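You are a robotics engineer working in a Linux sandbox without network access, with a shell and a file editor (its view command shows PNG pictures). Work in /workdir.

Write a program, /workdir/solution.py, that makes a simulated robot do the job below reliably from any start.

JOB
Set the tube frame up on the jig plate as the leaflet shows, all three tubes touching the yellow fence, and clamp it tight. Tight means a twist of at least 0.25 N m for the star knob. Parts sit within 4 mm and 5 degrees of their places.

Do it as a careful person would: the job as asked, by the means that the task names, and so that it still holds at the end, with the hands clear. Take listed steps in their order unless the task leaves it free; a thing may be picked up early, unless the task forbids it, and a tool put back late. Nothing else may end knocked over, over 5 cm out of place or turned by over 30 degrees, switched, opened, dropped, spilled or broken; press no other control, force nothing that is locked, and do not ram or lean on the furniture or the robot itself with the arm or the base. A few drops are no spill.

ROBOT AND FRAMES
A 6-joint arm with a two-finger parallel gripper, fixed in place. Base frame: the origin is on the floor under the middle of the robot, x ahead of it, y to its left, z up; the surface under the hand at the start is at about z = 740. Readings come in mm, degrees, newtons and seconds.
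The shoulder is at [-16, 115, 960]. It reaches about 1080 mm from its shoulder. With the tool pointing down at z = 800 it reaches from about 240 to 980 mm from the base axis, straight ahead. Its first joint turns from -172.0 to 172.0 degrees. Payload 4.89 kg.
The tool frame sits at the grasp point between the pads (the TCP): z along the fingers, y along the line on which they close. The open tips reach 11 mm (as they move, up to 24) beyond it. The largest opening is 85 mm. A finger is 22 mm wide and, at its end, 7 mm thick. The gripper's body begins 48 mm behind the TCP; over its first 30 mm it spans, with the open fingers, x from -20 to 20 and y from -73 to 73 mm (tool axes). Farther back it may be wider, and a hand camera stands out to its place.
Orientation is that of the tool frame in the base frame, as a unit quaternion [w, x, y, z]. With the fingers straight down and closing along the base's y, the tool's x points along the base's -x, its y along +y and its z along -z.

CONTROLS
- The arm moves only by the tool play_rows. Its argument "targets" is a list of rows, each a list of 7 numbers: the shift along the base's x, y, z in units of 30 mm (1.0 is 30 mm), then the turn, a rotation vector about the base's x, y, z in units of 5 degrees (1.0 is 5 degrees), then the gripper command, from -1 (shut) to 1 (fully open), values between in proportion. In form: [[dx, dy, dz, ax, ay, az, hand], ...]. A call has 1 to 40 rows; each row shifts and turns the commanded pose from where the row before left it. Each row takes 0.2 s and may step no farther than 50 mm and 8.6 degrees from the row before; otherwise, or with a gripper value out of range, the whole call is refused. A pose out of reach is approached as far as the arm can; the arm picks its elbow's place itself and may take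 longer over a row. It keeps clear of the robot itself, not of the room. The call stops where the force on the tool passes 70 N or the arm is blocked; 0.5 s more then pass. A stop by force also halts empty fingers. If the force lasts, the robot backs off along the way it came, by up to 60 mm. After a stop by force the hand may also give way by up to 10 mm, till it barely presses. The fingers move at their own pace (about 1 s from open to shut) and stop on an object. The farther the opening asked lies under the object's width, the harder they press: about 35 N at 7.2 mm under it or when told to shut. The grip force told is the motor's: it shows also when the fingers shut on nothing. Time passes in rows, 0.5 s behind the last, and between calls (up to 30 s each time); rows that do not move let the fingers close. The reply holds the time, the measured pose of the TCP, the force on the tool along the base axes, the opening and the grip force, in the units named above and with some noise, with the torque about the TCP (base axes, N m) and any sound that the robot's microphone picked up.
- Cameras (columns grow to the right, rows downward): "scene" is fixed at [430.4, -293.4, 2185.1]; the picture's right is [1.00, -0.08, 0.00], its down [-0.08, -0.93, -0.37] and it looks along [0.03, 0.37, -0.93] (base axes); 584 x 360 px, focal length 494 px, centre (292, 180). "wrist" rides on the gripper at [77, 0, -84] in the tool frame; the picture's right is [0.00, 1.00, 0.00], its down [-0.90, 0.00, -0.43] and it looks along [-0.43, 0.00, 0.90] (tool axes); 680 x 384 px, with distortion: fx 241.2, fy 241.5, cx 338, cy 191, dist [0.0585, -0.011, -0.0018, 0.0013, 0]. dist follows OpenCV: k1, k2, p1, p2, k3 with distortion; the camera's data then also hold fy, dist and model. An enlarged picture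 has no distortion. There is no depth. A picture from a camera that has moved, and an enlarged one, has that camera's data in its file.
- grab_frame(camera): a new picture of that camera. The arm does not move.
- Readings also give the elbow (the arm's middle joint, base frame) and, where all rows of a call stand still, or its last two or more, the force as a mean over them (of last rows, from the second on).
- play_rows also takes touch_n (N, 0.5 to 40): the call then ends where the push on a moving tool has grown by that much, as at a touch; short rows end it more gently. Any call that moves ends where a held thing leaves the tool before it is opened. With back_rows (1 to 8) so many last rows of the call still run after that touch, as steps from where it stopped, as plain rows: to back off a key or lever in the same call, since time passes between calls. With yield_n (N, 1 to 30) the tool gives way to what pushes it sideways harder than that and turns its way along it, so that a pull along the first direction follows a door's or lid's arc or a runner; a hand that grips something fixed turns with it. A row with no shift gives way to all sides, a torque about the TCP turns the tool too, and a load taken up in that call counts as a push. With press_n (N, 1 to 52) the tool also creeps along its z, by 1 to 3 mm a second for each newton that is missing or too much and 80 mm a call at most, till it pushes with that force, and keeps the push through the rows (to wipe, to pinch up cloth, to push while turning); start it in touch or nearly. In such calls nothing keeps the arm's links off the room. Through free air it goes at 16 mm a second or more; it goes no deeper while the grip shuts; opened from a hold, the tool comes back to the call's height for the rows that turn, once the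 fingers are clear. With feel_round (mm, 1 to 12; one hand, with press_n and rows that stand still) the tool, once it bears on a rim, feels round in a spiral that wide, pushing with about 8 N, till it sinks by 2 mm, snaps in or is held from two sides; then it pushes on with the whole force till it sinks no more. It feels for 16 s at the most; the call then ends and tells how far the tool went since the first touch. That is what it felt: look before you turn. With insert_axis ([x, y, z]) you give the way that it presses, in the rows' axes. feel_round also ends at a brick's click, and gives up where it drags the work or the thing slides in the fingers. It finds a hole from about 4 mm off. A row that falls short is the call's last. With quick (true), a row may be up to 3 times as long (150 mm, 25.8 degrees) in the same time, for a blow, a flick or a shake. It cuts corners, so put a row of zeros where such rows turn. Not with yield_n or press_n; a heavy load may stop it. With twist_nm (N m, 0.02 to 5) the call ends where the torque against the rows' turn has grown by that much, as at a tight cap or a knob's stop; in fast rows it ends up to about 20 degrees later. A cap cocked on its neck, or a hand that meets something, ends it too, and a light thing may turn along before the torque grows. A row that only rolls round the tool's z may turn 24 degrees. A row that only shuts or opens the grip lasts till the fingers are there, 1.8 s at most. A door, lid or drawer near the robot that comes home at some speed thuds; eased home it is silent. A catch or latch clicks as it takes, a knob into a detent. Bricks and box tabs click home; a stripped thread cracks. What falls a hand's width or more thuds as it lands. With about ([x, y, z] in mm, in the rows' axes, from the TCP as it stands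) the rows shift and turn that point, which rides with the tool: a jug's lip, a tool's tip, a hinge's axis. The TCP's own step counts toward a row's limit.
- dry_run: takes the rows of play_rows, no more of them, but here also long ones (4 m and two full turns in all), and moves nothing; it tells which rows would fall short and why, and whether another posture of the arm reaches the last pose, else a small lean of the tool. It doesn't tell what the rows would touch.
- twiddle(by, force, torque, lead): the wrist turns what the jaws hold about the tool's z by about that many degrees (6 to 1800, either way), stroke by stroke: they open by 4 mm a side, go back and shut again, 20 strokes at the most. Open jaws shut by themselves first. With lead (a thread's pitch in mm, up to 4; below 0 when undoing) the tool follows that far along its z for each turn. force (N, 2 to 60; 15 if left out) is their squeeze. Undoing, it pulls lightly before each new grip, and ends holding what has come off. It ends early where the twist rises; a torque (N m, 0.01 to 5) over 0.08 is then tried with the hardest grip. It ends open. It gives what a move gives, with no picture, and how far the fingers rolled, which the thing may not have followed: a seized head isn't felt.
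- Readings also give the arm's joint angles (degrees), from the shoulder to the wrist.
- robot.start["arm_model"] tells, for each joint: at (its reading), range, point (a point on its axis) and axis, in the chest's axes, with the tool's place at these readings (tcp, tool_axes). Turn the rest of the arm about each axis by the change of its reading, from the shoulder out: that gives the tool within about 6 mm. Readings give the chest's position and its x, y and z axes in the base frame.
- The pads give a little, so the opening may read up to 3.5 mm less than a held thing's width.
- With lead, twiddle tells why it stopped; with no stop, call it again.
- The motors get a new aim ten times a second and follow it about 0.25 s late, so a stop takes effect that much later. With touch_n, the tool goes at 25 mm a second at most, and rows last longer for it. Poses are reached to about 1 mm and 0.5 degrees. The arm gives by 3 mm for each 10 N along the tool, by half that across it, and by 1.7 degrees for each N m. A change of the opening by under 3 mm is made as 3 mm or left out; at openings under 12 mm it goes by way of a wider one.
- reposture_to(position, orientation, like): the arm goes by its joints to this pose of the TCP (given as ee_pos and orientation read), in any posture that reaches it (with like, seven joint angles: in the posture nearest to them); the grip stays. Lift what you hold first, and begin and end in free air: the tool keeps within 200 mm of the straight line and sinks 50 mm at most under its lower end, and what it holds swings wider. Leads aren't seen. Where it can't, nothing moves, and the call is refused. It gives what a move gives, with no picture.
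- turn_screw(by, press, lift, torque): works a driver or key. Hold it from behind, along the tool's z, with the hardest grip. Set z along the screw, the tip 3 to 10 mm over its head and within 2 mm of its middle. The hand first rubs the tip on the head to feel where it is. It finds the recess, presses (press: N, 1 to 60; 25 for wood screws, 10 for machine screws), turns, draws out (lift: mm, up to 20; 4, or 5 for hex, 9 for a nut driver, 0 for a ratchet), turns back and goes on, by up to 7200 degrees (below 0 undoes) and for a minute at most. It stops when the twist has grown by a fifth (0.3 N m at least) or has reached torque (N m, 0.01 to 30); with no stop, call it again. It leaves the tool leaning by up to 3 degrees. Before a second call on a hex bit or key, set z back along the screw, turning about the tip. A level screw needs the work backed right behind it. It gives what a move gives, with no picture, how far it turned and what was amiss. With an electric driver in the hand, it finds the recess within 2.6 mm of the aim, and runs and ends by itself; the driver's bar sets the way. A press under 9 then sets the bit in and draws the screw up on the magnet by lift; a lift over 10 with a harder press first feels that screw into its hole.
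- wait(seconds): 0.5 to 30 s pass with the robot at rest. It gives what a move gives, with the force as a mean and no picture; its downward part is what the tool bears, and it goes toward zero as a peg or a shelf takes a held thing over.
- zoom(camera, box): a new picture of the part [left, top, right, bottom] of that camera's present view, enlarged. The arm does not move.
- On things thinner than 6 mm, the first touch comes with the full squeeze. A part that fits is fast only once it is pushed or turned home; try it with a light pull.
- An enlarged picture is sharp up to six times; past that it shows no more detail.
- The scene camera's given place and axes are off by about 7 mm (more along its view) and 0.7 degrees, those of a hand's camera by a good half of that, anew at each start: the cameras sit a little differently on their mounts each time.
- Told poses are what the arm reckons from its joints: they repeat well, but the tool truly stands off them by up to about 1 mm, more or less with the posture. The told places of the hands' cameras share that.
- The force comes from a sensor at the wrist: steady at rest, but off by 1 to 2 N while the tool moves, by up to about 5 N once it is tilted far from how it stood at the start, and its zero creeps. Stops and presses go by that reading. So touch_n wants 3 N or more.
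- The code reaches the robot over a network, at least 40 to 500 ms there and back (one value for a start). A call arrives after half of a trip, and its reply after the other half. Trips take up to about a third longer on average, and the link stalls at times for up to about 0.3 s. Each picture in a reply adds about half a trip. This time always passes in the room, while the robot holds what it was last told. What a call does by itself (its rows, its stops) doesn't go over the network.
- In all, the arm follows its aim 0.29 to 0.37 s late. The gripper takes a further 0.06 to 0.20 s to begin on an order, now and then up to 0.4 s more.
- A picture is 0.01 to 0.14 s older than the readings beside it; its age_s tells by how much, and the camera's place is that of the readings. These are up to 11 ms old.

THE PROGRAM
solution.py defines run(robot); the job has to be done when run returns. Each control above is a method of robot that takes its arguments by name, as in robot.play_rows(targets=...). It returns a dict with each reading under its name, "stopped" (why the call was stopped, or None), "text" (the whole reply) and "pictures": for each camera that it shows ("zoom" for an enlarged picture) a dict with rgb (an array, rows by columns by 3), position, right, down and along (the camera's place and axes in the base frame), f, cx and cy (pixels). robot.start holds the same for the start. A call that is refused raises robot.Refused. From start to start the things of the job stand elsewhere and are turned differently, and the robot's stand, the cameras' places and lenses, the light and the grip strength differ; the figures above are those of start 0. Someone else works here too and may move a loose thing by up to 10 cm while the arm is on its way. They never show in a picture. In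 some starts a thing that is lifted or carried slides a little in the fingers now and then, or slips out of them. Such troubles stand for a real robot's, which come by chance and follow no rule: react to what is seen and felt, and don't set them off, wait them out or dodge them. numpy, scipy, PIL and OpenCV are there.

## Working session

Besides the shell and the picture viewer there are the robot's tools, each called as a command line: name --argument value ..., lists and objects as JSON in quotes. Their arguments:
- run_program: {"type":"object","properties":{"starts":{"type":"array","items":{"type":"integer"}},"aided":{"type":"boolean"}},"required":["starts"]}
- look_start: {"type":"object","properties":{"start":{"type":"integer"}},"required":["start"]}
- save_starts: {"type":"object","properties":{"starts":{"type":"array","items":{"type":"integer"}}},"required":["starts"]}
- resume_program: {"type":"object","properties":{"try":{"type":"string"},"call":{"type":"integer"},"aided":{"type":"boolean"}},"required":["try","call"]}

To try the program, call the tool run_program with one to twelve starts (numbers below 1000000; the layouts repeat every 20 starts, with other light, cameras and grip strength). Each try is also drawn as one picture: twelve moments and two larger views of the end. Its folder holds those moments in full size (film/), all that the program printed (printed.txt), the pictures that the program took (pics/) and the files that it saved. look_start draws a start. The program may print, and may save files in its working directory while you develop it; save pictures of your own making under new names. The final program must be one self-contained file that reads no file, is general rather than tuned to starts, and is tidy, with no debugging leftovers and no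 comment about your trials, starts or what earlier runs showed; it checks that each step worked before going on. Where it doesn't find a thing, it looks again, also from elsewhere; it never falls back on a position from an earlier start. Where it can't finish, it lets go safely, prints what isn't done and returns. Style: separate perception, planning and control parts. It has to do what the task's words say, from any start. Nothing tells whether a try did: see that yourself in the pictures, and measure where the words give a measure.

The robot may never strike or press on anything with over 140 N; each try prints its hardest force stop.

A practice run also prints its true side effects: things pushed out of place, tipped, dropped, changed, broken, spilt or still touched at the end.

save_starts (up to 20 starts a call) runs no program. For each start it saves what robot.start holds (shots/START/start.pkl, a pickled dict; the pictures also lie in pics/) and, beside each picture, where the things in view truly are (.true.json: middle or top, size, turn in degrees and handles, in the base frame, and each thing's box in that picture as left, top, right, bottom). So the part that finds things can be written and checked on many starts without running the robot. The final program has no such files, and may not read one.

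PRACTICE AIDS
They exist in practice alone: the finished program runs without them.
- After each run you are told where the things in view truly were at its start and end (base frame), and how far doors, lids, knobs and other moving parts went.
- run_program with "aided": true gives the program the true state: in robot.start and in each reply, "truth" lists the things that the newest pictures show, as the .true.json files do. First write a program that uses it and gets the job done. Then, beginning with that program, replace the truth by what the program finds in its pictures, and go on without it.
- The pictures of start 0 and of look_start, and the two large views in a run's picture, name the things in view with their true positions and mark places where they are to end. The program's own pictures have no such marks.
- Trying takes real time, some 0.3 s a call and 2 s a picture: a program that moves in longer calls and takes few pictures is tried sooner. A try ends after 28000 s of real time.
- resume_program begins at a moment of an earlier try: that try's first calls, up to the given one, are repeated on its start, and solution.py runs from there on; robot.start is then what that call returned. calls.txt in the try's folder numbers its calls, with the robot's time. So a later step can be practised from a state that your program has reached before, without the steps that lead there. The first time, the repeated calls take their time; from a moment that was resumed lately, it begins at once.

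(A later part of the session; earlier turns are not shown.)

```bash
cd /workdir/dev && cat p3_plan.py p3b_plan.py
```

```text
# ======================================================================================
# Planning: the arm's reach
# ======================================================================================

class Reach:
    """Which tool poses the arm can take, from the link lengths in its model."""

    def __init__(self, start):
        model = start["arm_model"]
        chest = Pose(np.array(start["chest position"], float), np.array(start["chest axes"], float).T)
        points, axes = np.array(model["point"], float), np.array(model["axis"], float)
        crossing = points[6] + axes[6] * ((points[5] - points[6]) @ axes[6])

        def across(vector):
            return float(np.linalg.norm(np.cross(vector, axes[1])))

        self.shoulder = chest.apply([points[0][0], points[0][1], points[1][2]])
        self.arm_length = across(points[3] - points[1]) + across(points[4] - points[3])
        self.side_offset = float((crossing - points[0]) @ axes[1])
        self.wrist_length = across(crossing - points[4])
        self.hand_length = float(np.linalg.norm(model["tcp"] - crossing))

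    def wrist(self, pose):
        """The first joint's angle and the centres of the three wrist housings, from the hand back."""
        last = pose.p - pose.R[:, 2] * self.hand_length
        out = last - self.shoulder
        base = bearing(out) - np.degrees(np.arcsin(np.clip(self.side_offset / np.hypot(out[0], out[1]), -1, 1)))
        sideways = heading(base + 90)
        link = np.cross(pose.R[:, 2], sideways)
        middle = last - link / max(np.linalg.norm(link), 1e-6) * self.wrist_length
        return base, np.array([last, middle, middle - sideways * self.side_offset])

    def allows(self, pose, spare=14.0):
        base, (last, middle, first) = self.wrist(pose)
        stretch = np.linalg.norm(first - self.shoulder)
        roll = np.degrees(np.arccos(np.clip(pose.R[:, 0] @ (middle - last) / self.wrist_length, -1, 1)))
        return (230 < stretch < self.arm_length - spare and roll < 165
                and abs(pose.R[:, 2] @ heading(base + 90)) < 0.85 and abs(self.yaw(pose) - base) < 165)

    def yaw(self, pose):
        """The tool's yaw, counted from the middle of the last joint's range."""
        base, _ = self.wrist(pose)
        return base + wrap(bearing(pose.R[:, 1]) - 90 - base)

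    def between(self, start, goal, stride, swing):
        """Even steps from one pose to another that turn the wrist the way on which it has room."""
        yaws = [self.yaw(pose) for pose in (start, goal)]
        rests = [turn(UP, -yaw) @ pose.R for yaw, pose in zip(yaws, (start, goal))]
        tilt, spin, shift = rotation_vector(rests[1] @ rests[0].T), yaws[1] - yaws[0], goal.p - start.p
        count = int(np.ceil(max(np.linalg.norm(shift) / stride, (abs(spin) + np.linalg.norm(tilt)) / swing, 1)))
        return [Pose(start.p + t * shift, turn(UP, yaws[0] + t * spin) @ rotation(t * tilt) @ rests[0])
                for t in np.linspace(0, 1, count + 1)]


def viewpoint(target, yaw, distance, lean=0.0, slant=12.0):
    """Tool pose whose camera sees the target at this distance, `slant` degrees off the tool's axis."""
    axes = tool_down(yaw, lean)
    sight = np.array([-np.sin(np.radians(slant)), 0.0, np.cos(np.radians(slant))])
    return Pose(target - axes @ (CAMERA_IN_TOOL + distance * sight), axes)


# ======================================================================================
# Planning: grips, places and ways
# ======================================================================================

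PALM_POINTS = np.concatenate([solid.skin(14.0) for solid in palm_solids()])
WRIST_RADIUS = 70.0
LEAST_GAP = 1.4
RELEASE = 8.0
LARGEST_OFFSET = {LONG_TUBE: 75, SHORT_TUBE: 45, BAR: 30}


@lru_cache(maxsize=None)
def finger_points(opening, spacing=4.0):
    return np.concatenate([solid.skin(spacing) for solid in finger_solids(opening)])


@lru_cache(maxsize=None)
def part_points(shape):
    return np.concatenate([solid.skin(7.0) for solid in shape.solids])


@dataclass
class Transfer:
    """Take a part with the tool at `pick`, its fingers `opening` apart, and bring it to `goal`."""
    part: Part
    pick: Pose
    opening: float
    goal: Pose
    cost: float


@dataclass
class Shove:
    """Push a part along the table: the shut fingers go down at `start` and move by `shift`."""
    part: Part
    start: Pose
    shift: np.ndarray


def stands(part):
    return abs(part.pose.R[2, 2]) > 0.7


def grip_width(part):
    """The part's width between the pads."""
    length, width, height = part.shape.size
    return width if stands(part) else length if part.shape.is_round else height


def grips(part):
    """(cost, tool pose) of the ways to take a part between the pads, cheapest first."""
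    shape, pose = part.shape, part.pose
    half = (shape.size[2] if stands(part) else shape.size[1]) / 2
    depths = np.arange(half - 2.5, 7.9 - half, -3.0)
    leans = (0, -12, 12, -24, 24, -36, 45, -45)
    if shape.is_round and stands(part):
        axis, offsets = NOUGHT, (0,)
        yaws = pose.yaw + np.arange(0, 360, 60 if shape is KNOB else 15)
    else:
        axis = pose.R[:, 2 if shape.is_round else 0]
        yaws = bearing(axis) + np.array([0, 180])
        if shape.is_round:
            depths, offsets, leans = depths[depths > 5], (0, 2, 4), (0, 45, -45, 52, 38)
        else:
            offsets = np.arange(-LARGEST_OFFSET[shape], LARGEST_OFFSET[shape] + 1, 7.5)
    found = []
    for yaw, lean, depth, offset in product(yaws, leans, depths, offsets):
        axes = tool_down(yaw, lean)
        bite = (depth - 11 * abs(axes[2, 0])) / -axes[2, 2]
        tool = Pose(pose.p + axis * offset + axes[:, 2] * (bite - tip_reach(grip_width(part))), axes)
        near_end_hidden = offset * (axis @ axes[:, 0]) < 0 and not shape.is_round
        found.append((0.12 * (depths[0] - depth) + 0.08 * abs(lean) + 0.04 * abs(offset) + 0.3 * near_end_hidden, tool))
    return sorted(found, key=lambda grip: grip[0])


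def squared(shape, held):
    """A pose in the tool frame as the shutting pads leave it: centred, and flat against them."""
    axis = held.R[:, 2 if shape.is_round else 0]
    R = Rotation.align_vectors([axis * [1, 0, 1]], [axis])[0].as_matrix() @ held.R
    return Pose(held.p * [1, 0, 1], R)


def equivalents(shape, pose):
    """The poses that differ from this one only by the part's own symmetry."""
    return [Pose(pose.p, pose.R @ turn(UP, angle)) for angle in range(0, 360, 15 if shape.is_round else 180)]


class Planner:
    """Chooses tool poses that the arm can take and at which the hand touches nothing."""

    def __init__(self, bench, reach):
        self.bench, self.reach = bench, reach

    def room(self, tool, opening, but=None, load=None, spacing=4.0):
        """The least gap between the hand, with its load, and the things on the table."""
        near = [solid for solid in self.bench.solids(but) if solid.distance(tool.p) < 240]
        points = tool.apply(finger_points(round(opening), spacing))
        if load:
            points = np.concatenate([points, (tool @ load.pose).apply(part_points(load.shape))])
        palm = tool.apply(PALM_POINTS)
        if min(points[:, 2].min(), palm[:, 2].min() - 8) < self.bench.table_z + LEAST_GAP:
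            return -1.0
        return min(clearance(points, near).min(), clearance(palm, near).min() - 8,
                   clearance(self.reach.wrist(tool)[1], self.bench.leaflet).min() - WRIST_RADIUS)

    def strain(self, tool):
        """A cost for turning the wrist far from the middle of its range."""
        return abs(self.reach.yaw(tool) - self.reach.wrist(tool)[0]) / 180

    def reaches(self, tool):
        return self.reach.allows(tool) and self.reach.allows(tool.shifted(UP * 40), spare=6.0)

    def best_opening(self, part, tool):
        """(the gap on either side of the fingers, their opening) for going down round a part."""
        width = grip_width(part)
        if self.room(tool, width, but=part) < LEAST_GAP:
            return -1.0, width
        return max((min(self.room(tool, width + extra, but=part), extra / 2), width + extra) for extra in (16, 11, 7))

    def best_goal(self, part, held, goals):
        """(cost, goal) for setting down a part whose pose in the tool is `held`, or None."""
        tools = [(goal @ held.inverse(), goal) for goal in goals]
        options = [(self.strain(tool) + 3 * (1 + tool.R[2, 2]), tool, goal) for tool, goal in tools
                   if tool.R[2, 2] < -0.6 and abs(tool.R[2, 1]) < 0.2]
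        best = None
        for cost, tool, goal in sorted(options, key=lambda option: option[0]):
            if best and cost + 1.0 >= best[0]:
                break
            if self.reaches(tool):
                gap = self.room(tool, grip_width(part) + RELEASE, but=part)
                cost += max(1.0, 0.4 * (5 - gap))
                if gap > LEAST_GAP and not (best and best[0] < cost):
                    best = cost, goal
        return best

    def transfer(self, part, goals, upright=False):
        """The best way to bring a part to one of the goals, or None; `upright` keeps the tool from leaning."""
        best = None
        for cost, tool in grips(part):
            if best and cost + 1.0 >= best.cost:
                break
            cost += self.strain(tool)
            if (best and cost + 1.0 >= best.cost) or (upright and tool.R[2, 2] > -0.999) or not self.reaches(tool):
                continue
            gap, opening = self.best_opening(part, tool)
            goal = gap > LEAST_GAP and self.best_goal(part, tool.inverse() @ part.pose, goals)
            if goal:
                cost += goal[0] + 0.5 * max(0.0, 6 - gap)
                if not best or cost < best.cost:
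                    best = Transfer(part, tool, opening, goal[1], cost)
        return best

    def mounting(self, part, step):
        """The best way to bring a part straight to its place, or None."""
        return self.transfer(part, equivalents(part.shape, self.bench.jig @ step.place), upright=part.shape is KNOB)

    def mountable_from(self, part, pose, step):
        """Whether the part could be brought to its place if it lay at this pose."""
        actual, part.pose = part.pose, pose
        possible = self.mounting(part, step) is not None
        part.pose = actual
        return possible

    def lies_free(self, part, pose, gap):
        points = pose.apply(part_points(part.shape))
        return (clearance(points, self.bench.solids(but=part)).min() > gap
                and min(self.bench.from_edge(point) for point in pose.apply(part.shape.hull[::3])) > 2 * gap)

    def free_places(self, part, rest):
        """Poses on open table, near to the part, in which it rests in the given way."""
        jig, (axes, height) = self.bench.jig, rest
        spots = jig.apply([[x, y, height - PLATE_HEIGHT] for x in range(-440, 441, 40) for y in range(-140, 141, 40)])
        spots = spots[clearance(spots, self.bench.solids(but=part)) > 55]
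        places = []
        for spot in sorted(spots, key=lambda spot: np.linalg.norm(spot - part.pose.p)):
            if self.reach.allows(Pose(spot + UP * 100, tool_down(bearing(spot))), spare=40.0):
                poses = [Pose(spot, turn(UP, jig.yaw + yaw) @ axes) for yaw in range(0, 360, 45)]
                places += [pose for pose in poses if self.lies_free(part, pose, 28)]
            if len(places) >= 16:
                break
        return places

    def relocation(self, part, step):
        """A way to set the part down where, or turned so that, it is easier to take; or None."""
        rests = part.shape.rests
        now = int(np.argmin([abs(axes[2, 2] - part.pose.R[2, 2]) for axes, _ in rests]))
        for rank in range(now + 1):
            places = self.free_places(part, rests[rank])
            if rank == now:
                places = [pose for pose in places if self.mountable_from(part, pose, step)]
            plan = self.transfer(part, [goal for pose in places for goal in equivalents(part.shape, pose)])
            if plan:
                return plan
        return None

    def shove(self, part, step):
        """A way to push a tube or the bar lengthwise to where it can be taken; or None."""
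        if part.shape.is_round:
            return None
        for length, sign in product(range(30, 260, 20), (1, -1)):
            way = sign * heading(part.pose.yaw)
            tips = np.append((part.pose.p - way * (part.shape.length / 2 + 11 + 6))[:2], self.bench.table_z + 3)
            lane = [part.pose.shifted(way * gone) for gone in np.linspace(0, length, 8)]
            if not all(self.lies_free(part, pose, 2.0) for pose in lane) or not self.mountable_from(part, lane[-1], step):
                continue
            for yaw in sorted((bearing(way), bearing(-way)), key=lambda yaw: self.strain(Pose(tips, tool_down(yaw)))):
                start = Pose(tips + UP * tip_reach(0), tool_down(yaw))
                tools = [start.shifted(way * gone) for gone in np.linspace(0, length + 6, 8)]
                if all(self.reaches(tool) and self.room(tool, 0, but=part) > LEAST_GAP for tool in tools):
                    return Shove(part, start, way * (length + 6))
        return None

    def vantages(self, target, distance):
        """Two tool poses from which the camera looks at the target along different lines."""
        outward = self.reach.wrist(Pose(target, tool_down(0)))[0]
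        options = []
        for yaw, lean, slant in product((0, 45, -45, 90, -90), (0, -15, 15, -30, -45), (10, 18)):
            tool = viewpoint(target, outward + yaw, distance, lean, slant)
            eye = tool.apply(CAMERA_IN_TOOL)
            sight = (eye - target) / distance
            if self.reach.allows(tool) and clearance(np.linspace(target, eye, 20), self.bench.leaflet).min() > 12:
                options.append((angle_between(sight, UP) + abs(yaw) / 9 + abs(lean) / 5, sight, tool))
        chosen = []
        for _, sight, tool in sorted(options, key=lambda option: option[0]):
            if all(angle_between(sight, other) > 22 for other, _ in chosen) and self.room(tool, 85, spacing=12.0) > 20:
                chosen.append((sight, tool))
                if len(chosen) == 2:
                    break
        return [tool for _, tool in chosen[::-1]]

    def raised(self, tool, z):
        """The pose at the height z at least, drawn towards the arm's base if it is out of reach there."""
        tool = tool.shifted(UP * max(0.0, z - tool.p[2]))
        inward = heading(bearing(self.reach.shoulder - tool.p))
        return next((pose for pose in (tool.shifted(inward * back) for back in range(0, 200, 5))
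                     if self.reach.allows(pose, spare=6.0)), tool)

    def route(self, start, goal, opening, load=None):
        """The lowest way between two poses in free air that keeps clear of everything."""
        hub = self.bench.jig.apply([0, -90, 0])
        margin = min(12.0, *(self.room(end, opening, load=load, spacing=12.0) - 1.5 for end in (start, goal)))
        way = []
        for height in (70, 100, 130, 170, 230, 330):
            z = self.bench.jig.p[2] + height
            first, last = self.raised(start, z), self.raised(goal, z)
            turning = [Pose(np.append(hub[:2], max(first.p[2], last.p[2])), end.R) for end in (start, goal)]
            for way in ([first, last, goal], [first, *turning, last, goal]):
                poses = [pose for a, b in zip([start] + way, way) for pose in self.reach.between(a, b, 15.0, 8.0)[1:]]
                if all(self.reach.allows(pose, spare=4.0)
                       and self.room(pose, opening, load=load, spacing=12.0) > margin for pose in poses):
                    return way
        return way
```

```bash
cd /workdir/dev && cat p4_arm.py p5_job.py dev_tail.py hook.py resume.txt show.py show2.py data.py; ls /workdir /workdir/*/ | head -80
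```

```text
# ======================================================================================
# Control
# ======================================================================================

class Trouble(Exception):
    """A step did not work; the message tells what was seen or felt."""


class Arm:
    """Moves the tool along straight lines, works the fingers and takes pictures."""

    ROW_SHIFT, ROW_TURN, FULL_OPENING = 30.0, 5.0, 85.0
    WIDE = (113, 0, 567, 256)

    def __init__(self, robot):
        self.robot = robot
        self.reach = Reach(robot.start)
        self.mount = np.zeros(6)
        self.note(robot.start)
        self.opening = min(self.width, self.FULL_OPENING)
        self.lens = View(robot.start["pictures"]["wrist"])
        self.lens_in_tool = self.pose.inverse() @ self.lens.told

    def note(self, reply):
        w, x, y, z = reply["orientation"]
        self.pose = Pose(np.array(reply["ee_pos"], float), Rotation.from_quat([x, y, z, w]).as_matrix())
        self.force = np.array(reply["ft_force"], float)
        self.width = float(reply["width"])
        self.reply = reply
        return reply

    def play(self, steps, **options):
        """Play (shift, rotation vector) steps; returns why they were stopped, or None."""
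        hand = 2 * self.opening / self.FULL_OPENING - 1
        rows = [[*(shift / self.ROW_SHIFT).tolist(), *(spin / self.ROW_TURN).tolist(), hand] for shift, spin in steps]
        for first in range(0, len(rows), 40):
            if self.note(self.robot.play_rows(targets=rows[first:first + 40], **options))["stopped"]:
                break
        return self.reply["stopped"]

    def move(self, *goals, stride=40.0, swing=8.0, rest=1, **options):
        """Go through the goals in turn; returns why the move was stopped, or None."""
        steps = []
        for start, goal in zip((self.pose,) + goals, goals):
            poses = self.reach.between(start, goal, stride, swing)
            steps += [(b.p - a.p, rotation_vector(b.R @ a.R.T)) for a, b in zip(poses, poses[1:])]
        return self.play(steps + [(NOUGHT, NOUGHT)] * rest, **options)

    def go(self, *goals, **options):
        """A move through free air."""
        stopped = self.move(*goals, **options)
        if stopped:
            raise Trouble(f"a move was cut short ({stopped})")

    def settle(self, goal):
        """Go to a pose, and make up for what is missed."""
        for _ in range(2):
            self.go(goal, stride=20.0)
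            if distance(self.pose, goal) < 0.2 and np.linalg.norm(rotation_vector(goal.R @ self.pose.R.T)) < 0.1:
                break

    def feel(self, shift, force=5.0):
        """Move slowly until something is touched; returns whether it was."""
        stopped = self.move(self.pose.shifted(shift), stride=3.0, rest=0, touch_n=force)
        if stopped and "force" not in stopped:
            raise Trouble(f"a move was cut short ({stopped})")
        return bool(stopped)

    def feel_round(self, radius, force):
        """Press down and circle until what is held drops into its hole."""
        self.play([(NOUGHT, NOUGHT)] * 2, press_n=force, feel_round=radius, insert_axis=[0, 0, -1])

    def set_opening(self, opening):
        self.opening = float(np.clip(opening, 0, self.FULL_OPENING))
        self.play([(NOUGHT, NOUGHT)] * 2)

    def twiddle(self, **options):
        self.note(self.robot.twiddle(**options))
        self.opening = self.width
        return self.reply

    def look(self, box=WIDE):
        picture = self.robot.zoom(camera="wrist", box=[int(v) for v in box])["pictures"]["zoom"]
        hand = finger_solids(self.width) + palm_solids()[:1]
        return View(picture, self.mount, [solid.placed(self.pose) for solid in hand])

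    def look_at(self, points, margin=10.0):
        """An enlarged picture of these points and so many mm round them."""
        self.lens.told = self.pose @ self.lens_in_tool
        self.lens.remount(self.mount)
        uv = self.lens.project(points[self.lens.camera.local(points)[:, 2] > 20])
        size = np.array(self.lens.rgb.shape[1::-1], float)
        pad = margin / self.lens.mm_per_pixel(points.mean(axis=0))
        low, high = np.clip(uv.min(axis=0) - pad, 0, size), np.clip(uv.max(axis=0) + pad, 0, size)
        half = size / 2 * np.clip(np.max((high - low) / size), 1 / 5, 0.99)
        middle = np.clip((low + high) / 2, half, size - half)
        return self.look((*(middle - half), *(middle + half)))


# ======================================================================================
# The job
# ======================================================================================

CALIBRATION_VIEWS = (((0, 0), 0, 340, 0), ((-130, 0), 0, 300, 0), ((130, 0), 0, 300, 0), ((0, 0), -90, 260, 0),
                     ((0, 0), -45, 260, -25), ((0, 0), 45, 260, 18), ((0, 0), 90, 260, 0))
SURVEY_VIEWS = ((320, -150, 0), (320, -90, -22), (0, -90, -22), (0, -150, 0), (-350, -150, 0), (-350, -90, -22))
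SURVEY_HEIGHT = 410.0


class Job:
    def __init__(self, robot):
        self.robot = robot
        self.arm = Arm(robot)
        self.bench = self.planner = self.held = self.sighted = None

    def say(self, *what):
        print(f"[{self.arm.reply['clock']:.0f}]", *what)

    def where(self, pose):
        local = self.bench.jig.inverse() @ pose
        return f"{local.p.round(1)} yaw {local.yaw:.1f} tilt {angle_between(local.R[:, 2], UP):.1f}"

    # ---- finding the way about

    def find_jig(self):
        arm = self.arm
        arm.go(arm.pose.shifted(UP * max(0.0, 1060 - arm.pose.p[2])))
        for picture in self.robot.start["pictures"].values():
            jig = find_jig_roughly(View(picture), TABLE_Z_GUESS + PLATE_HEIGHT)
            if jig:
                arm.go(viewpoint(jig.p, jig.yaw + 90, 340), rest=2)
                view = arm.look()
                jig = find_jig_roughly(view, jig.p[2])
                jig = jig and snap_to_holes(view, jig)
                if jig:
                    return jig
        raise Trouble("the jig plate is not to be seen")

    def measure_jig(self):
        arm, jig, sightings = self.arm, self.find_jig(), []
        for aim, yaw, away, lean in CALIBRATION_VIEWS:
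            arm.go(viewpoint(jig.apply([*aim, 0]), jig.yaw + 90 + yaw, away, lean), rest=2)
            view = arm.look()
            seen = snap_to_holes(view, jig)
            if seen:
                sightings.append((view, *sight_holes(view, seen)))
        jig, arm.mount, error = calibrate(sightings, jig)
        self.say("jig", jig.p.round(1), round(jig.yaw, 2), len(sightings), round(error, 2))
        self.bench = Bench(jig)
        self.planner = Planner(self.bench, arm.reach)

    def survey(self):
        bench, views = self.bench, []
        for x, y, lean in SURVEY_VIEWS:
            axes = tool_down(bench.jig.yaw + 90, lean)
            self.travel(Pose(bench.jig.apply([x, y, SURVEY_HEIGHT]) - axes @ CAMERA_IN_TOOL, axes), Arm.FULL_OPENING)
            views.append(self.arm.look())
        if bench.table is None:
            bench.table = find_table(views, bench.jig)
            leaflet = find_leaflet(views, bench.jig)
            bench.leaflet = [solid.placed(leaflet) for solid in leaflet_solids()] if leaflet else []
        bench.loose = bench.detect(views)
        self.say("survey", [(p.shape.name[:2], round(p.support, 2)) for p in bench.loose])

    def travel(self, goal, opening=None):
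        arm = self.arm
        if opening is not None:
            arm.opening = opening
        arm.go(*self.planner.route(arm.pose, goal, max(arm.width, arm.opening), self.held), rest=2)

    def inspect(self, part):
        """Look at a part from near by, following it if it has moved; returns it as it lies now."""
        bench = self.bench
        for _ in range(3):
            views = []
            for tool in self.planner.vantages(part.pose.p, 170 + part.shape.length / 2):
                self.travel(tool, Arm.FULL_OPENING)
                views.append(self.arm.look())
            seen = [other for other in bench.update(views[-1:], views[:-1]) if other.shape is part.shape]
            if part in bench.loose:
                bench.loose.remove(part)
            if not seen:
                break
            expected, part = part.pose, min(seen, key=lambda other: distance(other.pose, part.pose))
            exact = fit_part(views, part, FREE, bench.hiding(), windows=(3.0, 2.0, 1.5))
            self.say("inspect", part.shape.name, self.where(part.pose), round(part.support, 2), "free", self.where(exact.pose), round(exact.support, 2))
            if exact.support > part.support - 0.1 and distance(exact.pose, part.pose) > 2.5:
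                part.pose = exact.pose
            if np.linalg.norm((part.pose.p - expected.p)[:2]) < 40:
                return part
        raise Trouble(f"the {part.shape.name} is no longer where it was")

    def close_up(self, part):
        return self.arm.look_at(part.pose.apply(part_points(part.shape)))

    def confirm(self, part):
        """Check in a new picture that a part has stayed where it was; returns where exactly it is."""
        seen = fit_part([self.close_up(part)], part, FLAT, self.bench.solids(but=part), windows=(4.0, 2.5, 1.5), least_sides=2)
        self.say("confirm", (seen.pose.p - part.pose.p).round(1), round(wrap(seen.pose.yaw - part.pose.yaw), 1), round(seen.support, 2))
        if seen.support < 0.35:
            raise Trouble(f"the {part.shape.name} is no longer where it was")
        return seen.pose

    def sight_held(self, pose):
        """The held part in the tool frame as a new picture shows it, starting from a guess."""
        arm = self.arm
        part = Part(self.held.shape, arm.pose @ pose)
        leaning = abs(pose.R[2, 2]) < 0.99
        freedom = (3.0 if leaning else 0.1, 0.1, 5.0, 0.1, 0.2 if part.shape.is_round and not leaning else 5.0, 0.3)
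        seen = fit_part([self.close_up(part)], part, freedom, [], arm.pose.R, least_sides=2)
        return Part(part.shape, arm.pose.inverse() @ seen.pose, seen.support)

    def see_held(self):
        """Follow the part if it has slid between the fingers."""
        arm, held = self.arm, self.held
        if arm.width < held.shape.size[1] / 3:
            raise Trouble(f"the {held.shape.name} has left the fingers")
        seen = self.sight_held(self.sighted)
        slide = seen.pose @ self.sighted.inverse()
        points = held.pose.apply(held.shape.hull)
        moved = np.linalg.norm(slide.apply(points) - points, axis=1).max()
        self.say("held", (seen.pose.p - self.sighted.p).round(1), rotation_vector(slide.R).round(1), round(seen.support, 2), round(moved, 1), arm.width)
        if seen.support > 0.35 and moved > 1.2:
            held.pose, self.sighted = slide @ held.pose, seen.pose

    # ---- taking and setting down

    def take(self, plan):
        arm, part = self.arm, plan.part
        self.travel(plan.pick.shifted(UP * 40), plan.opening)
        shift = self.confirm(part).p - part.pose.p
        part.pose, pick = part.pose.shifted(shift), plan.pick.shifted(shift)
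        arm.go(pick.shifted(UP * 32))
        if arm.feel(pick.p - arm.pose.p, 6.0):
            raise Trouble(f"the fingers met something on their way down to the {part.shape.name}")
        part.pose = Pose(self.confirm(part).p, part.pose.R)
        arm.set_opening(0)
        self.say("shut", arm.width, arm.reply["gripper_force"])
        if abs(arm.width - grip_width(part)) > 4:
            raise Trouble(f"the fingers shut to {arm.width:.0f} mm on the {part.shape.name}")
        self.held = Part(part.shape, squared(part.shape, arm.pose.inverse() @ part.pose))
        self.bench.loose.remove(part)
        seen = self.sight_held(self.held.pose)
        self.sighted = seen.pose
        self.say("ref", (seen.pose.p - self.held.pose.p).round(1), rotation_vector(seen.pose.R @ self.held.pose.R.T).round(1), round(seen.support, 2))
        arm.go(arm.pose.shifted(UP * 40), stride=15.0)
        self.see_held()

    def tool_for(self, goal):
        return goal @ self.held.pose.inverse()

    def hold_at(self, goal):
        """Bring the held part over a pose, look at it, and put it there."""
        self.travel(self.tool_for(goal).shifted(UP * 25))
        self.arm.go(self.tool_for(goal).shifted(UP * 6), stride=10.0, rest=2)
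        self.see_held()
        self.arm.settle(self.tool_for(goal))
        self.say("settled", (self.arm.pose.p - self.tool_for(goal).p).round(2), rotation_vector(self.arm.pose.R @ self.tool_for(goal).R.T).round(2))

    def height_over(self, goal):
        return (self.arm.pose @ self.held.pose).p[2] - goal.p[2]

    def lower(self, goal, rim=None):
        """Lower the held part onto its goal; if it catches on a rim so much higher, feel for the way in."""
        arm = self.arm
        touched = arm.feel(-UP * (self.height_over(goal) + 5))
        self.say("lowered", touched, round(self.height_over(goal), 1), arm.force)
        if rim and self.height_over(goal) > rim / 2:
            arm.feel_round(3.0, 10.0)
            self.say("felt round", round(self.height_over(goal), 1), arm.force, arm.reply["stopped"][17:60])
        if self.height_over(goal) > 6:
            raise Trouble(f"the {self.held.shape.name} stops {self.height_over(goal):.0f} mm over its place")

    def let_go(self):
        """Open the fingers and rise; returns the part as it was left."""
        arm, part = self.arm, Part(self.held.shape, self.arm.pose @ self.held.pose, 1.0)
        arm.set_opening(arm.width + RELEASE)
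        self.held = None
        arm.go(arm.pose.shifted(UP * 40), stride=15.0)
        self.say("left", self.where(part.pose))
        return part

    def relocate(self, plan):
        self.take(plan)
        self.hold_at(plan.goal.shifted(UP * 6))
        self.lower(plan.goal)
        self.bench.loose.append(self.let_go())

    def shove(self, plan):
        arm = self.arm
        self.travel(plan.start.shifted(UP * 45), 0.0)
        if arm.feel(plan.start.p - arm.pose.p, 6.0) or arm.feel(plan.shift, 12.0):
            raise Trouble(f"the fingers met something while pushing the {plan.part.shape.name}")
        back = plan.shift / np.linalg.norm(plan.shift) * -4
        arm.go(arm.pose.shifted(back), arm.pose.shifted(back + UP * 45), stride=15.0)
        plan.part.pose = plan.part.pose.shifted(plan.shift + 1.5 * back)

    # ---- the leaflet's steps

    def seat_pin(self, goal):
        self.hold_at(goal.shifted(UP * (PIN_SHANK + 4)))
        self.lower(goal, rim=PIN_SHANK)
        return self.let_go()

    def seat_tube(self, goal):
        arm, jig = self.arm, self.bench.jig
        to_fence, to_pins = -jig.R[:, 0], jig.R[:, 1] * np.sign(jig.local(goal.p)[1])
        if self.held.shape is LONG_TUBE:
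            self.hold_at(goal.shifted(UP * 28 - 6 * to_fence - 4 * to_pins))
            self.lower(goal)
            arm.go(arm.pose.shifted(UP * 0.5))
            self.say("pins", arm.feel(8 * to_pins, 7.0), self.where(arm.pose @ self.held.pose), arm.force)
        else:
            self.hold_at(goal.shifted(UP * (TUBE_SIDE + 4) - 4 * to_fence))
            self.lower(goal, rim=TUBE_SIDE)
            arm.go(arm.pose.shifted(UP * 0.5))
        self.say("fence", arm.feel(14 * to_fence, 7.0), self.where(arm.pose @ self.held.pose), arm.force)
        return self.let_go()

    def press_home(self, face, way):
        """Push a tube with the shut fingers' edge, at a point of its face, until it stops; returns how far off that is."""
        arm, jig = self.arm, self.bench.jig
        face, way = jig.apply(face), jig.R @ way
        yaw = min(bearing(way), bearing(-way), key=lambda yaw: self.planner.strain(Pose(face, tool_down(yaw))))
        home = Pose(face - way * 11 + UP * (tip_reach(0) + 3), tool_down(yaw))
        start = home.shifted(-way * 12)
        self.travel(start.shifted(UP * 40), 0.0)
        if arm.feel(start.p - arm.pose.p, 6.0):
            raise Trouble("the fingers met something on their way down beside a tube")
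        touched = arm.feel(way * 16, 6.0)
        off = float((home.p - arm.pose.p) @ way)
        self.say("pressed", touched, round(off, 1), arm.force)
        arm.go(arm.pose.shifted(-way * 5), arm.pose.shifted(UP * 40 - way * 5), stride=15.0)
        return off

    def square_up(self):
        for side in (1, -1):
            self.press_home([-25, side * (TUBE_Y - TUBE_SIDE / 2), 0], LEFT * side)
        for y, length in ((-TUBE_Y, LONG_TUBE_LENGTH), (0, TUBE_SIDE), (TUBE_Y, LONG_TUBE_LENGTH)):
            self.press_home([FENCE_X[1] + length, y, 0], -FORWARD)

    def seat_bar(self, goal):
        self.hold_at(goal.shifted(UP * (STUD_HEIGHT - TUBE_SIDE + 4)))
        self.lower(goal, rim=STUD_HEIGHT - TUBE_SIDE)
        return self.let_go()

    def seat_knob(self, goal):
        arm = self.arm
        self.hold_at(goal.shifted(UP * (STUD_HEIGHT - TUBE_SIDE - BAR_HEIGHT + 4)))
        self.say("stud", arm.feel(-UP * 12), self.height_over(goal), arm.force)
        for _ in range(4):
            reply = arm.twiddle(by=1080, force=15, torque=0.5, lead=1.5)
            self.say(self.height_over(goal), reply["text"].splitlines()[12:], self.where(arm.pose))
            if reply["stopped"]:
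                break
        return self.let_go()

    def do(self, step):
        bench, planner = self.bench, self.planner
        if not any(part.shape is step.shape for part in bench.loose):
            self.survey()
        parts = [part for part in bench.loose if part.shape is step.shape]
        if not parts:
            raise Trouble(f"no {step.shape.name} is to be seen")
        plans = [plan for plan in (planner.mounting(part, step) for part in parts) if plan]
        part = self.inspect(min(plans, key=lambda plan: plan.cost).part if plans else parts[0])
        plan = planner.mounting(part, step)
        if plan:
            self.take(plan)
            seat = {PIN: self.seat_pin, BAR: self.seat_bar, KNOB: self.seat_knob}.get(step.shape, self.seat_tube)
            bench.mounted[step] = seat(plan.goal)
        elif plan := planner.relocation(part, step):
            self.relocate(plan)
        elif plan := planner.shove(part, step):
            self.shove(plan)
        else:
            raise Trouble(f"there is no room to take the {step.shape.name}")

    def recover(self):
        arm = self.arm
        if self.held:
            part = self.let_go()
            part.pose.p[2] = self.bench.table_z + 25
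            self.bench.loose.append(part)
        else:
            arm.set_opening(max(arm.width + 5, arm.opening))
            arm.move(arm.pose.shifted(UP * 45), stride=15.0)

    def overview(self):
        jig = self.bench.jig
        self.travel(viewpoint(jig.apply([-30, 0, 20]), jig.yaw + 90, 260, 0, 10), Arm.FULL_OPENING)
        return self.arm.look()

    def run(self):
        self.measure_jig()
        self.survey()
        self.work()

    def work(self):
        troubles = 0
        for _ in range(24):
            todo = [step for step in STEPS if step not in self.bench.mounted]
            if not todo or troubles > 5:
                break
            try:
                self.do(todo[0])
                if todo[0].shape is SHORT_TUBE and todo[0] in self.bench.mounted:
                    self.square_up()
                if todo[0].shape in (SHORT_TUBE, BAR, KNOB):
                    self.overview()
            except Trouble as trouble:
                self.say("TROUBLE", trouble)
                troubles += 1
                self.recover()


def run(robot):
    Job(robot).run()


# ---- practice only
import pickle, os, types
class Counting:
    def __init__(self, robot, n=0): self.r, self.n, self.start = robot, n, robot.start
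    def __getattr__(self, k):
        f = getattr(self.r, k)
        if k == 'Refused': return f
        def g(**a):
            self.n += 1
            return f(**a)
        return g
def dump_state(job):
    b = job.bench; P = lambda p: (p.shape.name, p.pose.p, p.pose.R, p.support)
    S = lambda s: (s.pose.p, s.pose.R, s.half, s.radius)
    st = dict(jig=(b.jig.p, b.jig.R), table=b.table, leaflet=[S(s) for s in b.leaflet], loose=[P(p) for p in b.loose],
              mounted={STEPS.index(k): P(p) for k, p in b.mounted.items()}, mount=job.arm.mount, opening=job.arm.opening)
    pickle.dump(st, open(f'state_{job.robot.n:03d}.pkl', 'wb'))
def load_state(job, f):
    st = pickle.load(open(f, 'rb')); N = {s.name: s for s in SHAPES}
    P = lambda t: Part(N[t[0]], Pose(t[1], t[2]), t[3])
    b = job.bench = Bench(Pose(*st['jig'])); b.table = st['table']; b.leaflet = [Solid(Pose(s[0], s[1]), s[2], s[3]) for s in st['leaflet']]
    b.loose = [P(t) for t in st['loose']]; b.mounted = {STEPS[k]: P(t) for k, t in st['mounted'].items()}
    job.arm.mount = st['mount']; job.arm.opening = st['opening']; job.planner = Planner(b, job.arm.reach)
_do = Job.do
def _dev_do(self, step):
    dump_state(self); self.say('== step', STEPS.index(step), step.shape.name, 'call', self.robot.n); _do(self, step)
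Job.do = _dev_do
def run(robot):
    if robot.start['clock'] < 0.5:
        pickle.dump({k: v for k, v in robot.start.items()}, open('start.pkl', 'wb'))
        Job(Counting(robot)).run()
        return
    d, n = open('/workdir/dev/resume.txt').read().split()
    c = Counting(robot, int(n)); c.start = pickle.load(open(f'/workdir/runs/{d}/start.pkl', 'rb'))
    pickle.dump(c.start, open('start.pkl', 'wb'))
    job = Job(c); job.arm.note(robot.start); load_state(job, f'/workdir/runs/{d}/state_{int(n):03d}.pkl')
    if os.path.exists('/workdir/dev/hook.py'):
        exec(open('/workdir/dev/hook.py').read(), {**globals(), 'job': job})
    else:
        job.work()
arm=job.arm; jig=job.bench.jig
g=Pose(jig.apply([-40,0,140]),tool_down(jig.yaw+90))
def err(tag,g): print(tag,(arm.pose.p-g.p).round(1),rotation_vector(arm.pose.R@g.R.T).round(2))
job.travel(g); err('arr',g)
for k in range(2): arm.play([(NOUGHT,NOUGHT)]*2); err('still',g)
for k in range(4): arm.go(g); err('corr',g)
for k in range(3):
    p=arm.pose; arm.play([(FORWARD*.4,NOUGHT),(NOUGHT,NOUGHT)]); err('x+.4',p)
for k in range(3):
    p=arm.pose; arm.play([(-FORWARD*.4,NOUGHT),(NOUGHT,NOUGHT)]); err('x-.4',p)
for k in range(5):
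    g=g.shifted(-UP*3); arm.go(g); err('down',g)
for k in range(3):
    p=arm.pose; arm.play([(-UP*3,NOUGHT),(NOUGHT,NOUGHT)]); err('rel',p)
016_start1 237
from common import *
import sys
# show.py run first count step cols scale
d=glob.glob(f'/workdir/runs/{sys.argv[1]}')[0]; fs=sorted(glob.glob(d+'/pics/*zoom.png'))
sel=eval(sys.argv[2]); cols=int(sys.argv[3]) if len(sys.argv)>3 else 4; sc=float(sys.argv[4]) if len(sys.argv)>4 else .5
ims=[]
for k in sel:
    im=load(fs[k])['rgb'].copy(); cv2.putText(im,f'{k%len(fs)}:{fs[k][-12:-9]}',(5,30),0,1,(255,255,0),2); ims.append(im)
sheet(ims,cols,'/workdir/v.png',sc)
from common import *
import sys
# show2.py cols scale run:t0:t1[:step] ...   pictures by robot time
ims=[]
for a in sys.argv[3:]:
    r,t0,t1,*st=a.split(':'); d=f'/workdir/runs/{r}'; fs=sorted(glob.glob(d+'/pics/*zoom.png'))
    ts=[float(l.split()[1]) for l in open(d+'/calls.txt') if 'zoom' in l][-len(fs):]
    for f,t in [(f,t) for f,t in zip(fs,ts) if float(t0)<=t<=float(t1)][::int(st[0]) if st else 1]:
        im=load(f)['rgb'].copy(); cv2.putText(im,f'{r[-7:]} {t:.0f}s {f[-12:-9]}',(5,30),0,.9,(255,255,0),2); ims.append(im)
sheet(ims,int(sys.argv[1]),'/workdir/v.png',float(sys.argv[2]))
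from common import *
from core import *
import os
def rundir(s): return [d for d in sorted(glob.glob(f'/workdir/runs/00[678]_start{s}'))][-1]
def survey(s):
    d=rundir(s); fs=sorted(glob.glob(d+'/pics/*zoom.png'))
    cf=d+'/cal2.pkl'
    if not os.path.exists(cf):
        c=pickle.load(open(d+'/cal.pkl','rb')); jig=Pose.flat(c['p'],c['yaw']); S=[]
        for f in fs[:5]:
            v=View(load(f)); S.append((v,*sight_holes(v,snap_to_holes(v,jig))))
        jig,m,e=calibrate(S,jig); print(s,[len(x[1]) for x in S],jig.p.round(1),round(jig.yaw,2),m.round(2),round(e,2))
        pickle.dump(dict(p=jig.p,yaw=jig.yaw,mount=m),open(cf,'wb'))
    c=pickle.load(open(cf,'rb'))
    return Pose.flat(c['p'],c['yaw']),[View(load(f),c['mount']) for f in fs]
def ortho(v,jig,z,xr,yr,res):
    X,Y=np.meshgrid(np.arange(*xr,res),np.arange(yr[1],yr[0],-res))
    return v.sample(jig.apply(np.stack([X,Y,X*0+z],-1)))
def survey2(s):
    d=glob.glob(f'/workdir/runs/01[23]_start{s}')[0]; fs=sorted(glob.glob(d+'/pics/*zoom.png'))
    c=pickle.load(open(d+'/cal2.pkl','rb'))
    return Pose.flat(c['p'],c['yaw']),[prep(View(load(f),c['mount'])) for f in fs]
NAMES={'stop pin':PIN,'long square tube':LONG_TUBE,'short square tube':SHORT_TUBE,'clamp bar':BAR,'star knob':KNOB}
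def tool_of(v):
    c=np.array([[0,1,0],[-.9018,0,-.4322],[-.4322,0,.9018]]).T
    return v.told@Pose(CAMERA_IN_TOOL,c).inverse()
def prep(v,w=85):
    T=tool_of(v); v.screens=[s.placed(T) for s in finger_solids(w)+palm_solids()[:1]]; return v
/workdir:
dev
pics
runs
sheet0.png
sheet1.png
shots
solution.py
start0
v.png
v2.png
v3.png

/workdir/dev/:
a.pkl
b.pkl
bench0.pkl
bench1.pkl
bench10.pkl
bench11.pkl
bench12.pkl
bench13.pkl
bench14.pkl
bench15.pkl
bench16.pkl
bench17.pkl
bench18.pkl
bench19.pkl
bench2.pkl
bench3.pkl
bench4.pkl
bench5.pkl
bench7.pkl
bench8.pkl
bench9.pkl
cal0.py
common.py
core.py
data.py
dev_tail.py
hook.py
job0.py
job1.py
job2.py
job3.py
job4.py
lib0.py
m1.py
m2.py
mk.sh
o1.txt
o2.txt
p0_head.py
p1_view.py
p2_parts.py
p3_plan.py
p3b_plan.py
p4_arm.py
p5_job.py
resume.txt
show.py
show2.py
t1.py
t10.py
t11.py
t12.py
t2.py
t3.py
t4.py
t5.py
t6.py
t7.py
t8.py
t9.py
x0.npy

/workdir/pics/:

/workdir/runs/:
002_start1
```

```bash
cd /workdir && ls runs | tr '\n' ' '; ls runs/016_start3 | tr '\n' ' '; ls runs/016_start3/film; cat runs/016_start3/printed.txt | cut -c1-200 | head -120; cat dev/common.py
```

```text
002_start1 003_start4 004_start0 005_start0 006_start1 007_start0 007_start10 007_start2 007_start3 007_start4 007_start5 007_start6 007_start7 007_start8 007_start9 008_start11 008_start12 008_start13 008_start14 008_start15 008_start16 008_start17 008_start18 008_start19 009_start0 010_start0 011_start7 012_start20 012_start21 012_start22 012_start23 012_start24 012_start25 012_start26 012_start27 012_start28 012_start29 013_start30 013_start31 013_start32 013_start33 013_start34 013_start35 013_start36 013_start37 013_start38 013_start39 014_start2 015_start2 016_start0 016_start1 016_start3 016_start5 016_start8 016_start9 017_start1 018_start1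 calls.txt film film.png pics printed.txt solution.py start.pkl state_029.pkl state_051.pkl state_072.pkl state_093.pkl state_115.pkl state_139.pkl state_153.pkl state_177.pkl state_193.pkl state_242.pkl state_265.pkl state_288.pkl 00_0s.png
01_29s.png
02_75s.png
03_100s.png
04_131s.png
05_169s.png
06_214s.png
07_267s.png
08_332s.png
09_414s.png
10_510s.png
11_698s.png
[25] jig [442.1 412.9 764.3] -45.02 7 0.1
[42] survey [('lo', 0.98), ('cl', 0.98), ('st', 0.97), ('st', 0.96), ('sh', 0.95), ('lo', 0.94), ('st', 0.93), ('st', 0.93), ('st', 0.83)]
[42] == step 0 stop pin call 29
[71] inspect stop pin [417.8 -91.6   2. ] yaw 45.5 tilt 0.0 0.97 free [417.8 -91.5   1. ] yaw 45.3 tilt 0.5 0.98
[75] confirm [ 0.1  0.1 -0. ] -1.2 0.97
[79] confirm [-0.3  0.2 -0. ] -7.1 0.95
[81] shut 24.8 34.2
[81] ref [-0.  -0.1  0.1] [ 0. -0. -0.] 0.51
[83] held [-0.  -0.  -0.8] [ 0. -0. -0.] 0.49 0.8 24.8
[89] held [ 0.  -0.1  0.9] [ 0.  0. -0.] 0.48 0.9 24.8
[91] settled [ 0.42 -0.17 -0.7 ] [-0.42 -0.09  0.13]
[93] lowered True 11.4 [-0.6  0.7 -1.8]
[100] felt round -0.1 [-0.5 -1.3 -0.7]  it sank and bears again, or is held from t
[103] left [-76.3 101.1  11.9] yaw 105.1 tilt 1.0
[103] == step 1 stop pin call 51
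[111] inspect stop pin [-47.6 167.    2. ] yaw 54.0 tilt 0.0 0.97 free [-47.6 167.1   1.3] yaw 57.9 tilt 0.1 0.93
[115] confirm [ 0.1 -0.  -0. ] 2.8 0.86
[119] confirm [-0.1 -0.  -0. ] -2.2 0.87
[121] shut 24.4 33.8
[121] ref [-0.  -0.   0.1] [ 0. -0. -0.] 0.43
[122] held [-0.  -0.   0.1] [ 0. -0. -0.] 0.49 0.1 24.4
[126] held [ 0.   0.1 -0.2] [-0. -0. -0.] 0.6 0.2 24.4
[128] settled [-0.6  -0.13 -0.3 ] [ 0.02 -0.03 -0.2 ]
[131] lowered True -0.1 [ 0.4 -0.2  0.6]
[134] left [24.3 99.8 11.9] yaw 44.8 tilt 0.1
[134] == step 2 stop pin call 72
[143] inspect stop pin [126.9 145.3   2. ] yaw 39.6 tilt 0.0 0.93 free [126.9 145.4   1.4] yaw 37.4 tilt 1.0 0.95
[148] confirm [-0.2  0.  -0. ] 4.0 0.92
[152] confirm [-0.1  0.  -0. ] -3.5 0.9
[154] shut 24.8 34.3
[154] ref [ 0.   0.  -0.1] [ 0.  0. -0.] 0.71
[156] held [0.  0.  0.2] [ 0. -0. -0.] 0.58 0.2 24.8
[162] held [ 0.  -0.   0.5] [ 0.  0. -0.] 0.55 0.5 24.8
[164] settled [0.34 0.07 0.2 ] [-0.09 -0.06  0.07]
[166] lowered True 0.1 [-0.3  0.2  0.4]
[169] left [-75.5 -99.9  12.1] yaw 60.1 tilt 0.1
[169] == step 3 stop pin call 93
[179] inspect stop pin [ -40.8 -170.     2. ] yaw 42.9 tilt 0.0 0.98 free [ -40.8 -170.     1.7] yaw 42.7 tilt 0.4 0.95
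[183] confirm [-0.   0.1 -0. ] 0.3 0.99
[187] confirm [-0.3  0.1 -0. ] 2.1 0.94
[189] shut 24.4 33.9
[189] ref [-0.   0.   0.1] [ 0. -0. -0.] 0.53
[190] held [ 0.   0.1 -0.2] [-0.  0. -0.] 0.71 0.3 24.4
[194] held [ 0.   0.  -0.4] [-0. -0. -0.] 0.63 0.4 24.4
[197] settled [ 0.53  0.51 -0.  ] [ 0.31  0.01 -0.11]
[198] lowered True 12.9 [-0.2 -0.2 -1.1]
[201] felt round 0.1 [-0.4 -0.1  0.5]  it sank and bears again, or is held from t
[204] left [  24.3 -100.    12.1] yaw 44.7 tilt 0.2
[204] == step 4 long tube call 115
[210] inspect long tube [-226.2   36.6   -9. ] yaw 100.9 tilt 0.0 0.93 free [-226.2   37.    -9.3] yaw 100.9 tilt 0.6 0.98
[214] confirm [ 0.1  0.2 -0. ] 0.0 0.77
[218] confirm [ 0.  -0.1 -0. ] 0.0 0.97
[220] shut 30.0 33.3
[220] ref [-0.  -0.2  1.6] [-0.   0.7 -0.4] 0.74
[221] held [-0.  -0.1 -0.2] [-0.  -0.4  0.1] 0.92 1.1 30.0
[227] held [-0.  -0.1 -0.7] [-0.  -0.6  0.2] 0.89 1.8 30.0
[230] settled [-0.73  0.   -0.2 ] [ 0.2  -0.04 -0.33]
[232] lowered True 0.6 [ 0.5 -0.8 -0.1]
[235] pins True [-31.2  73.3  15.8] yaw -0.2 tilt 0.3 [-1.4 -1.  -1.4]
[237] fence True [-38.1  73.1  15.9] yaw -0.2 tilt 0.3 [ 0.4 -1.8 -2.4]
[240] left [-38.1  73.1  15.9] yaw -0.2 tilt 0.3
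[240] == step 5 long tube call 139
[247] inspect long tube [-378.3  -95.7   -9. ] yaw 76.6 tilt 0.0 0.91 free [-378.1  -95.7   -9.6] yaw 76.6 tilt 0.9 0.98
[252] confirm [ 0.1  0.3 -0. ] -0.0 0.92
[256] confirm [-0.1  0.  -0. ] -0.0 0.97
[258] shut 30.0 34.0
[258] ref [-0.  -0.2  1.5] [-0.   0.5 -0.2] 0.75
[260] TROUBLE a move was cut short (stopped in row 4: the held thing left the tool; the commanded pose is now the measured one)
[263] left [-379.5  -95.5   31.4] yaw 76.6 tilt 0.0
[263] == step 5 long tube call 153
[270] inspect long tube [-373.2  -98.3   -9. ] yaw 77.5 tilt 0.0 0.96 free [-373.   -98.3   -9.8] yaw 77.5 tilt 0.9 0.97
[274] confirm [-0.3  0.  -0. ] 0.0 0.73
[278] confirm [-0.  -0.1 -0. ] 0.0 0.94
[280] shut 30.0 33.9
[280] ref [-0.  -0.1  1.1] [-0.  -0.2 -0. ] 0.96
[282] held [-0.  -0.2  0.6] [-0.   0.2 -0.4] 0.65 1.1 30.0
[287] held [-0.  -0.1 -0.6] [-0. -0. -0.] 0.95 0.6 30.0
[289] settled [ 0.26 -0.07 -0.01] [-0.19 -0.22 -0.37]
[292] lowered True -0.1 [ 0.2  0.  -0.8]
[295] pins True [-31.5 -72.6  16. ] yaw -0.0 tilt 0.6 [ 0.8  0.8 -2.5]
[296] fence True [-38.5 -72.3  15.2] yaw -0.3 tilt 0.3 [ 0.1 -0.3 -1.6]
[300] left [-38.5 -72.3  15.2] yaw -0.3 tilt 0.3
[300] == step 6 short tube call 177
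[307] inspect short tube [-383.1  129.2   -9. ] yaw 162.7 tilt 0.0 0.91 free [-383.1  129.5   -9.6] yaw 162.6 tilt 0.6 0.97
[312] confirm [ 0.5  0.3 -0. ] 0.1 0.91
[316] confirm [ 0.  -0.2 -0. ] 0.1 0.91
[318] shut 30.0 33.0
[318] ref [-0.   0.   0.2] [ 0.   0.2 -0.1] 0.93
[319] held [-0.  -0.1  0.5] [-0.  -0.3  0. ] 0.93 0.8 30.0
[321] TROUBLE a move was cut short (stopped in row 8: the held thing left the tool; the commanded pose is now the measured one)
[324] left [-221.    49.4   63.2] yaw 118.0 tilt 0.3
[324] == step 6 short tube call 193
[332] inspect short tube [-287.9   83.5   -9. ] yaw 139.1 tilt 0.0 0.9 free [-288.2   83.7   -9.6] yaw 139.0 tilt 0.2 0.44
[338] inspect short tube [-288.3   83.6   -9. ] yaw 139.1 tilt 0.0 0.95 free [-288.2   83.7   -9.4] yaw 139.1 tilt 0.6 0.98
[344] confirm [ 0.2 -0.3 -0. ] 0.0 0.96
[348] confirm [ 0.2  0.  -0. ] -0.0 0.86
[350] shut 30.0 33.3
[350] ref [-0.1 -0.1  0. ] [-0.   0.4 -0.1] 0.91
[351] held [-0.  -0.1  1.3] [-0.  -0.8 -0.1] 0.93 2.1 30.0
[356] held [-0.  -0.2 -1. ] [-0.   0.3 -0. ] 0.81 1.4 30.0
[358] settled [-0.3  -0.8   0.52] [-0.4   0.26 -0.1 ]
[362] lowered True 0.2 [-0.4 -0.5 -0.5]
[364] fence True [-1.223e+02  1.000e-01  1.550e+01] yaw 90.0 tilt 0.4 [ 0.8 -1.8 -1. ]
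[367] left [-1.223e+02  1.000e-01  1.550e+01] yaw 90.0 tilt 0.4
[376] pressed True -0.7 [-1.  -1.6 -0.5]
[385] pressed True -0.0 [ 0.8  0.4 -1.5]
[396] pressed True -0.5 [ 0.6 -1.7 -0.7]
[406] pressed True -0.7 [ 1.2 -1.6 -0.5]
[416] pressed True -0.6 [ 0.1 -1.  -0.3]
[422] == step 7 clamp bar call 242
[428] inspect clamp bar [331.6 -76.2 -17. ] yaw 75.9 tilt 0.0 0.92 free [331.8 -76.2 -17.5] yaw 75.8 tilt 1.7 0.91
[432] confirm [-0.1 -0.1 -0. ] 0.1 0.94
[436] confirm [-0.1 -0.  -0. ] 0.0 0.78
[438] shut 24.8 34.1
[438] ref [-0.1 -0.3  0.9] [-0.  -0.3  0.1] 0.93
[440] held [-0.  -0.2  0.3] [-0.  -0.2 -0. ] 0.96 0.7 24.8
[445] held [-0.  -0.2 -0.2] [-0.   0.1 -0. ] 0.94 0.5 24.8
[447] settled [ 0.14 -0.04  0.1 ] [-0.18 -0.2  -0.21]
[450] lowered True 0.1 [ 0.  -0.3 -4.3]
[454] left [-0.3 -0.5 37.1] yaw 89.8 tilt 0.1
import numpy as np, cv2, json, pickle, glob
from PIL import Image
from scipy.spatial.transform import Rotation as Rot
def load(f):
    d=json.load(open(f[:-4]+'.json')); d['rgb']=np.array(Image.open(f).convert('RGB')); return d
def sheet(ims,cols,name='v.png',scale=1):
    ims=[np.dstack([i]*3) if i.ndim==2 else i for i in ims]
    h=max(i.shape[0] for i in ims); w=max(i.shape[1] for i in ims)
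    rows=(len(ims)+cols-1)//cols
    W=np.zeros((h*rows,w*cols,3),np.uint8)
    for k,i in enumerate(ims):
        W[h*(k//cols):h*(k//cols)+i.shape[0],w*(k%cols):w*(k%cols)+i.shape[1]]=np.clip(i,0,255)
    if scale!=1: W=cv2.resize(W,None,fx=scale,fy=scale,interpolation=cv2.INTER_AREA)
    Image.fromarray(W).save(name)
def truth(s):
    th={}
    for c in ('scene','wrist'):
        for t in json.load(open(f'/workdir/shots/{s}/pics/000_{c}.true.json'))['things']:
            th[(t['name'],tuple(t['centre']))]=t
    return list(th.values())
```

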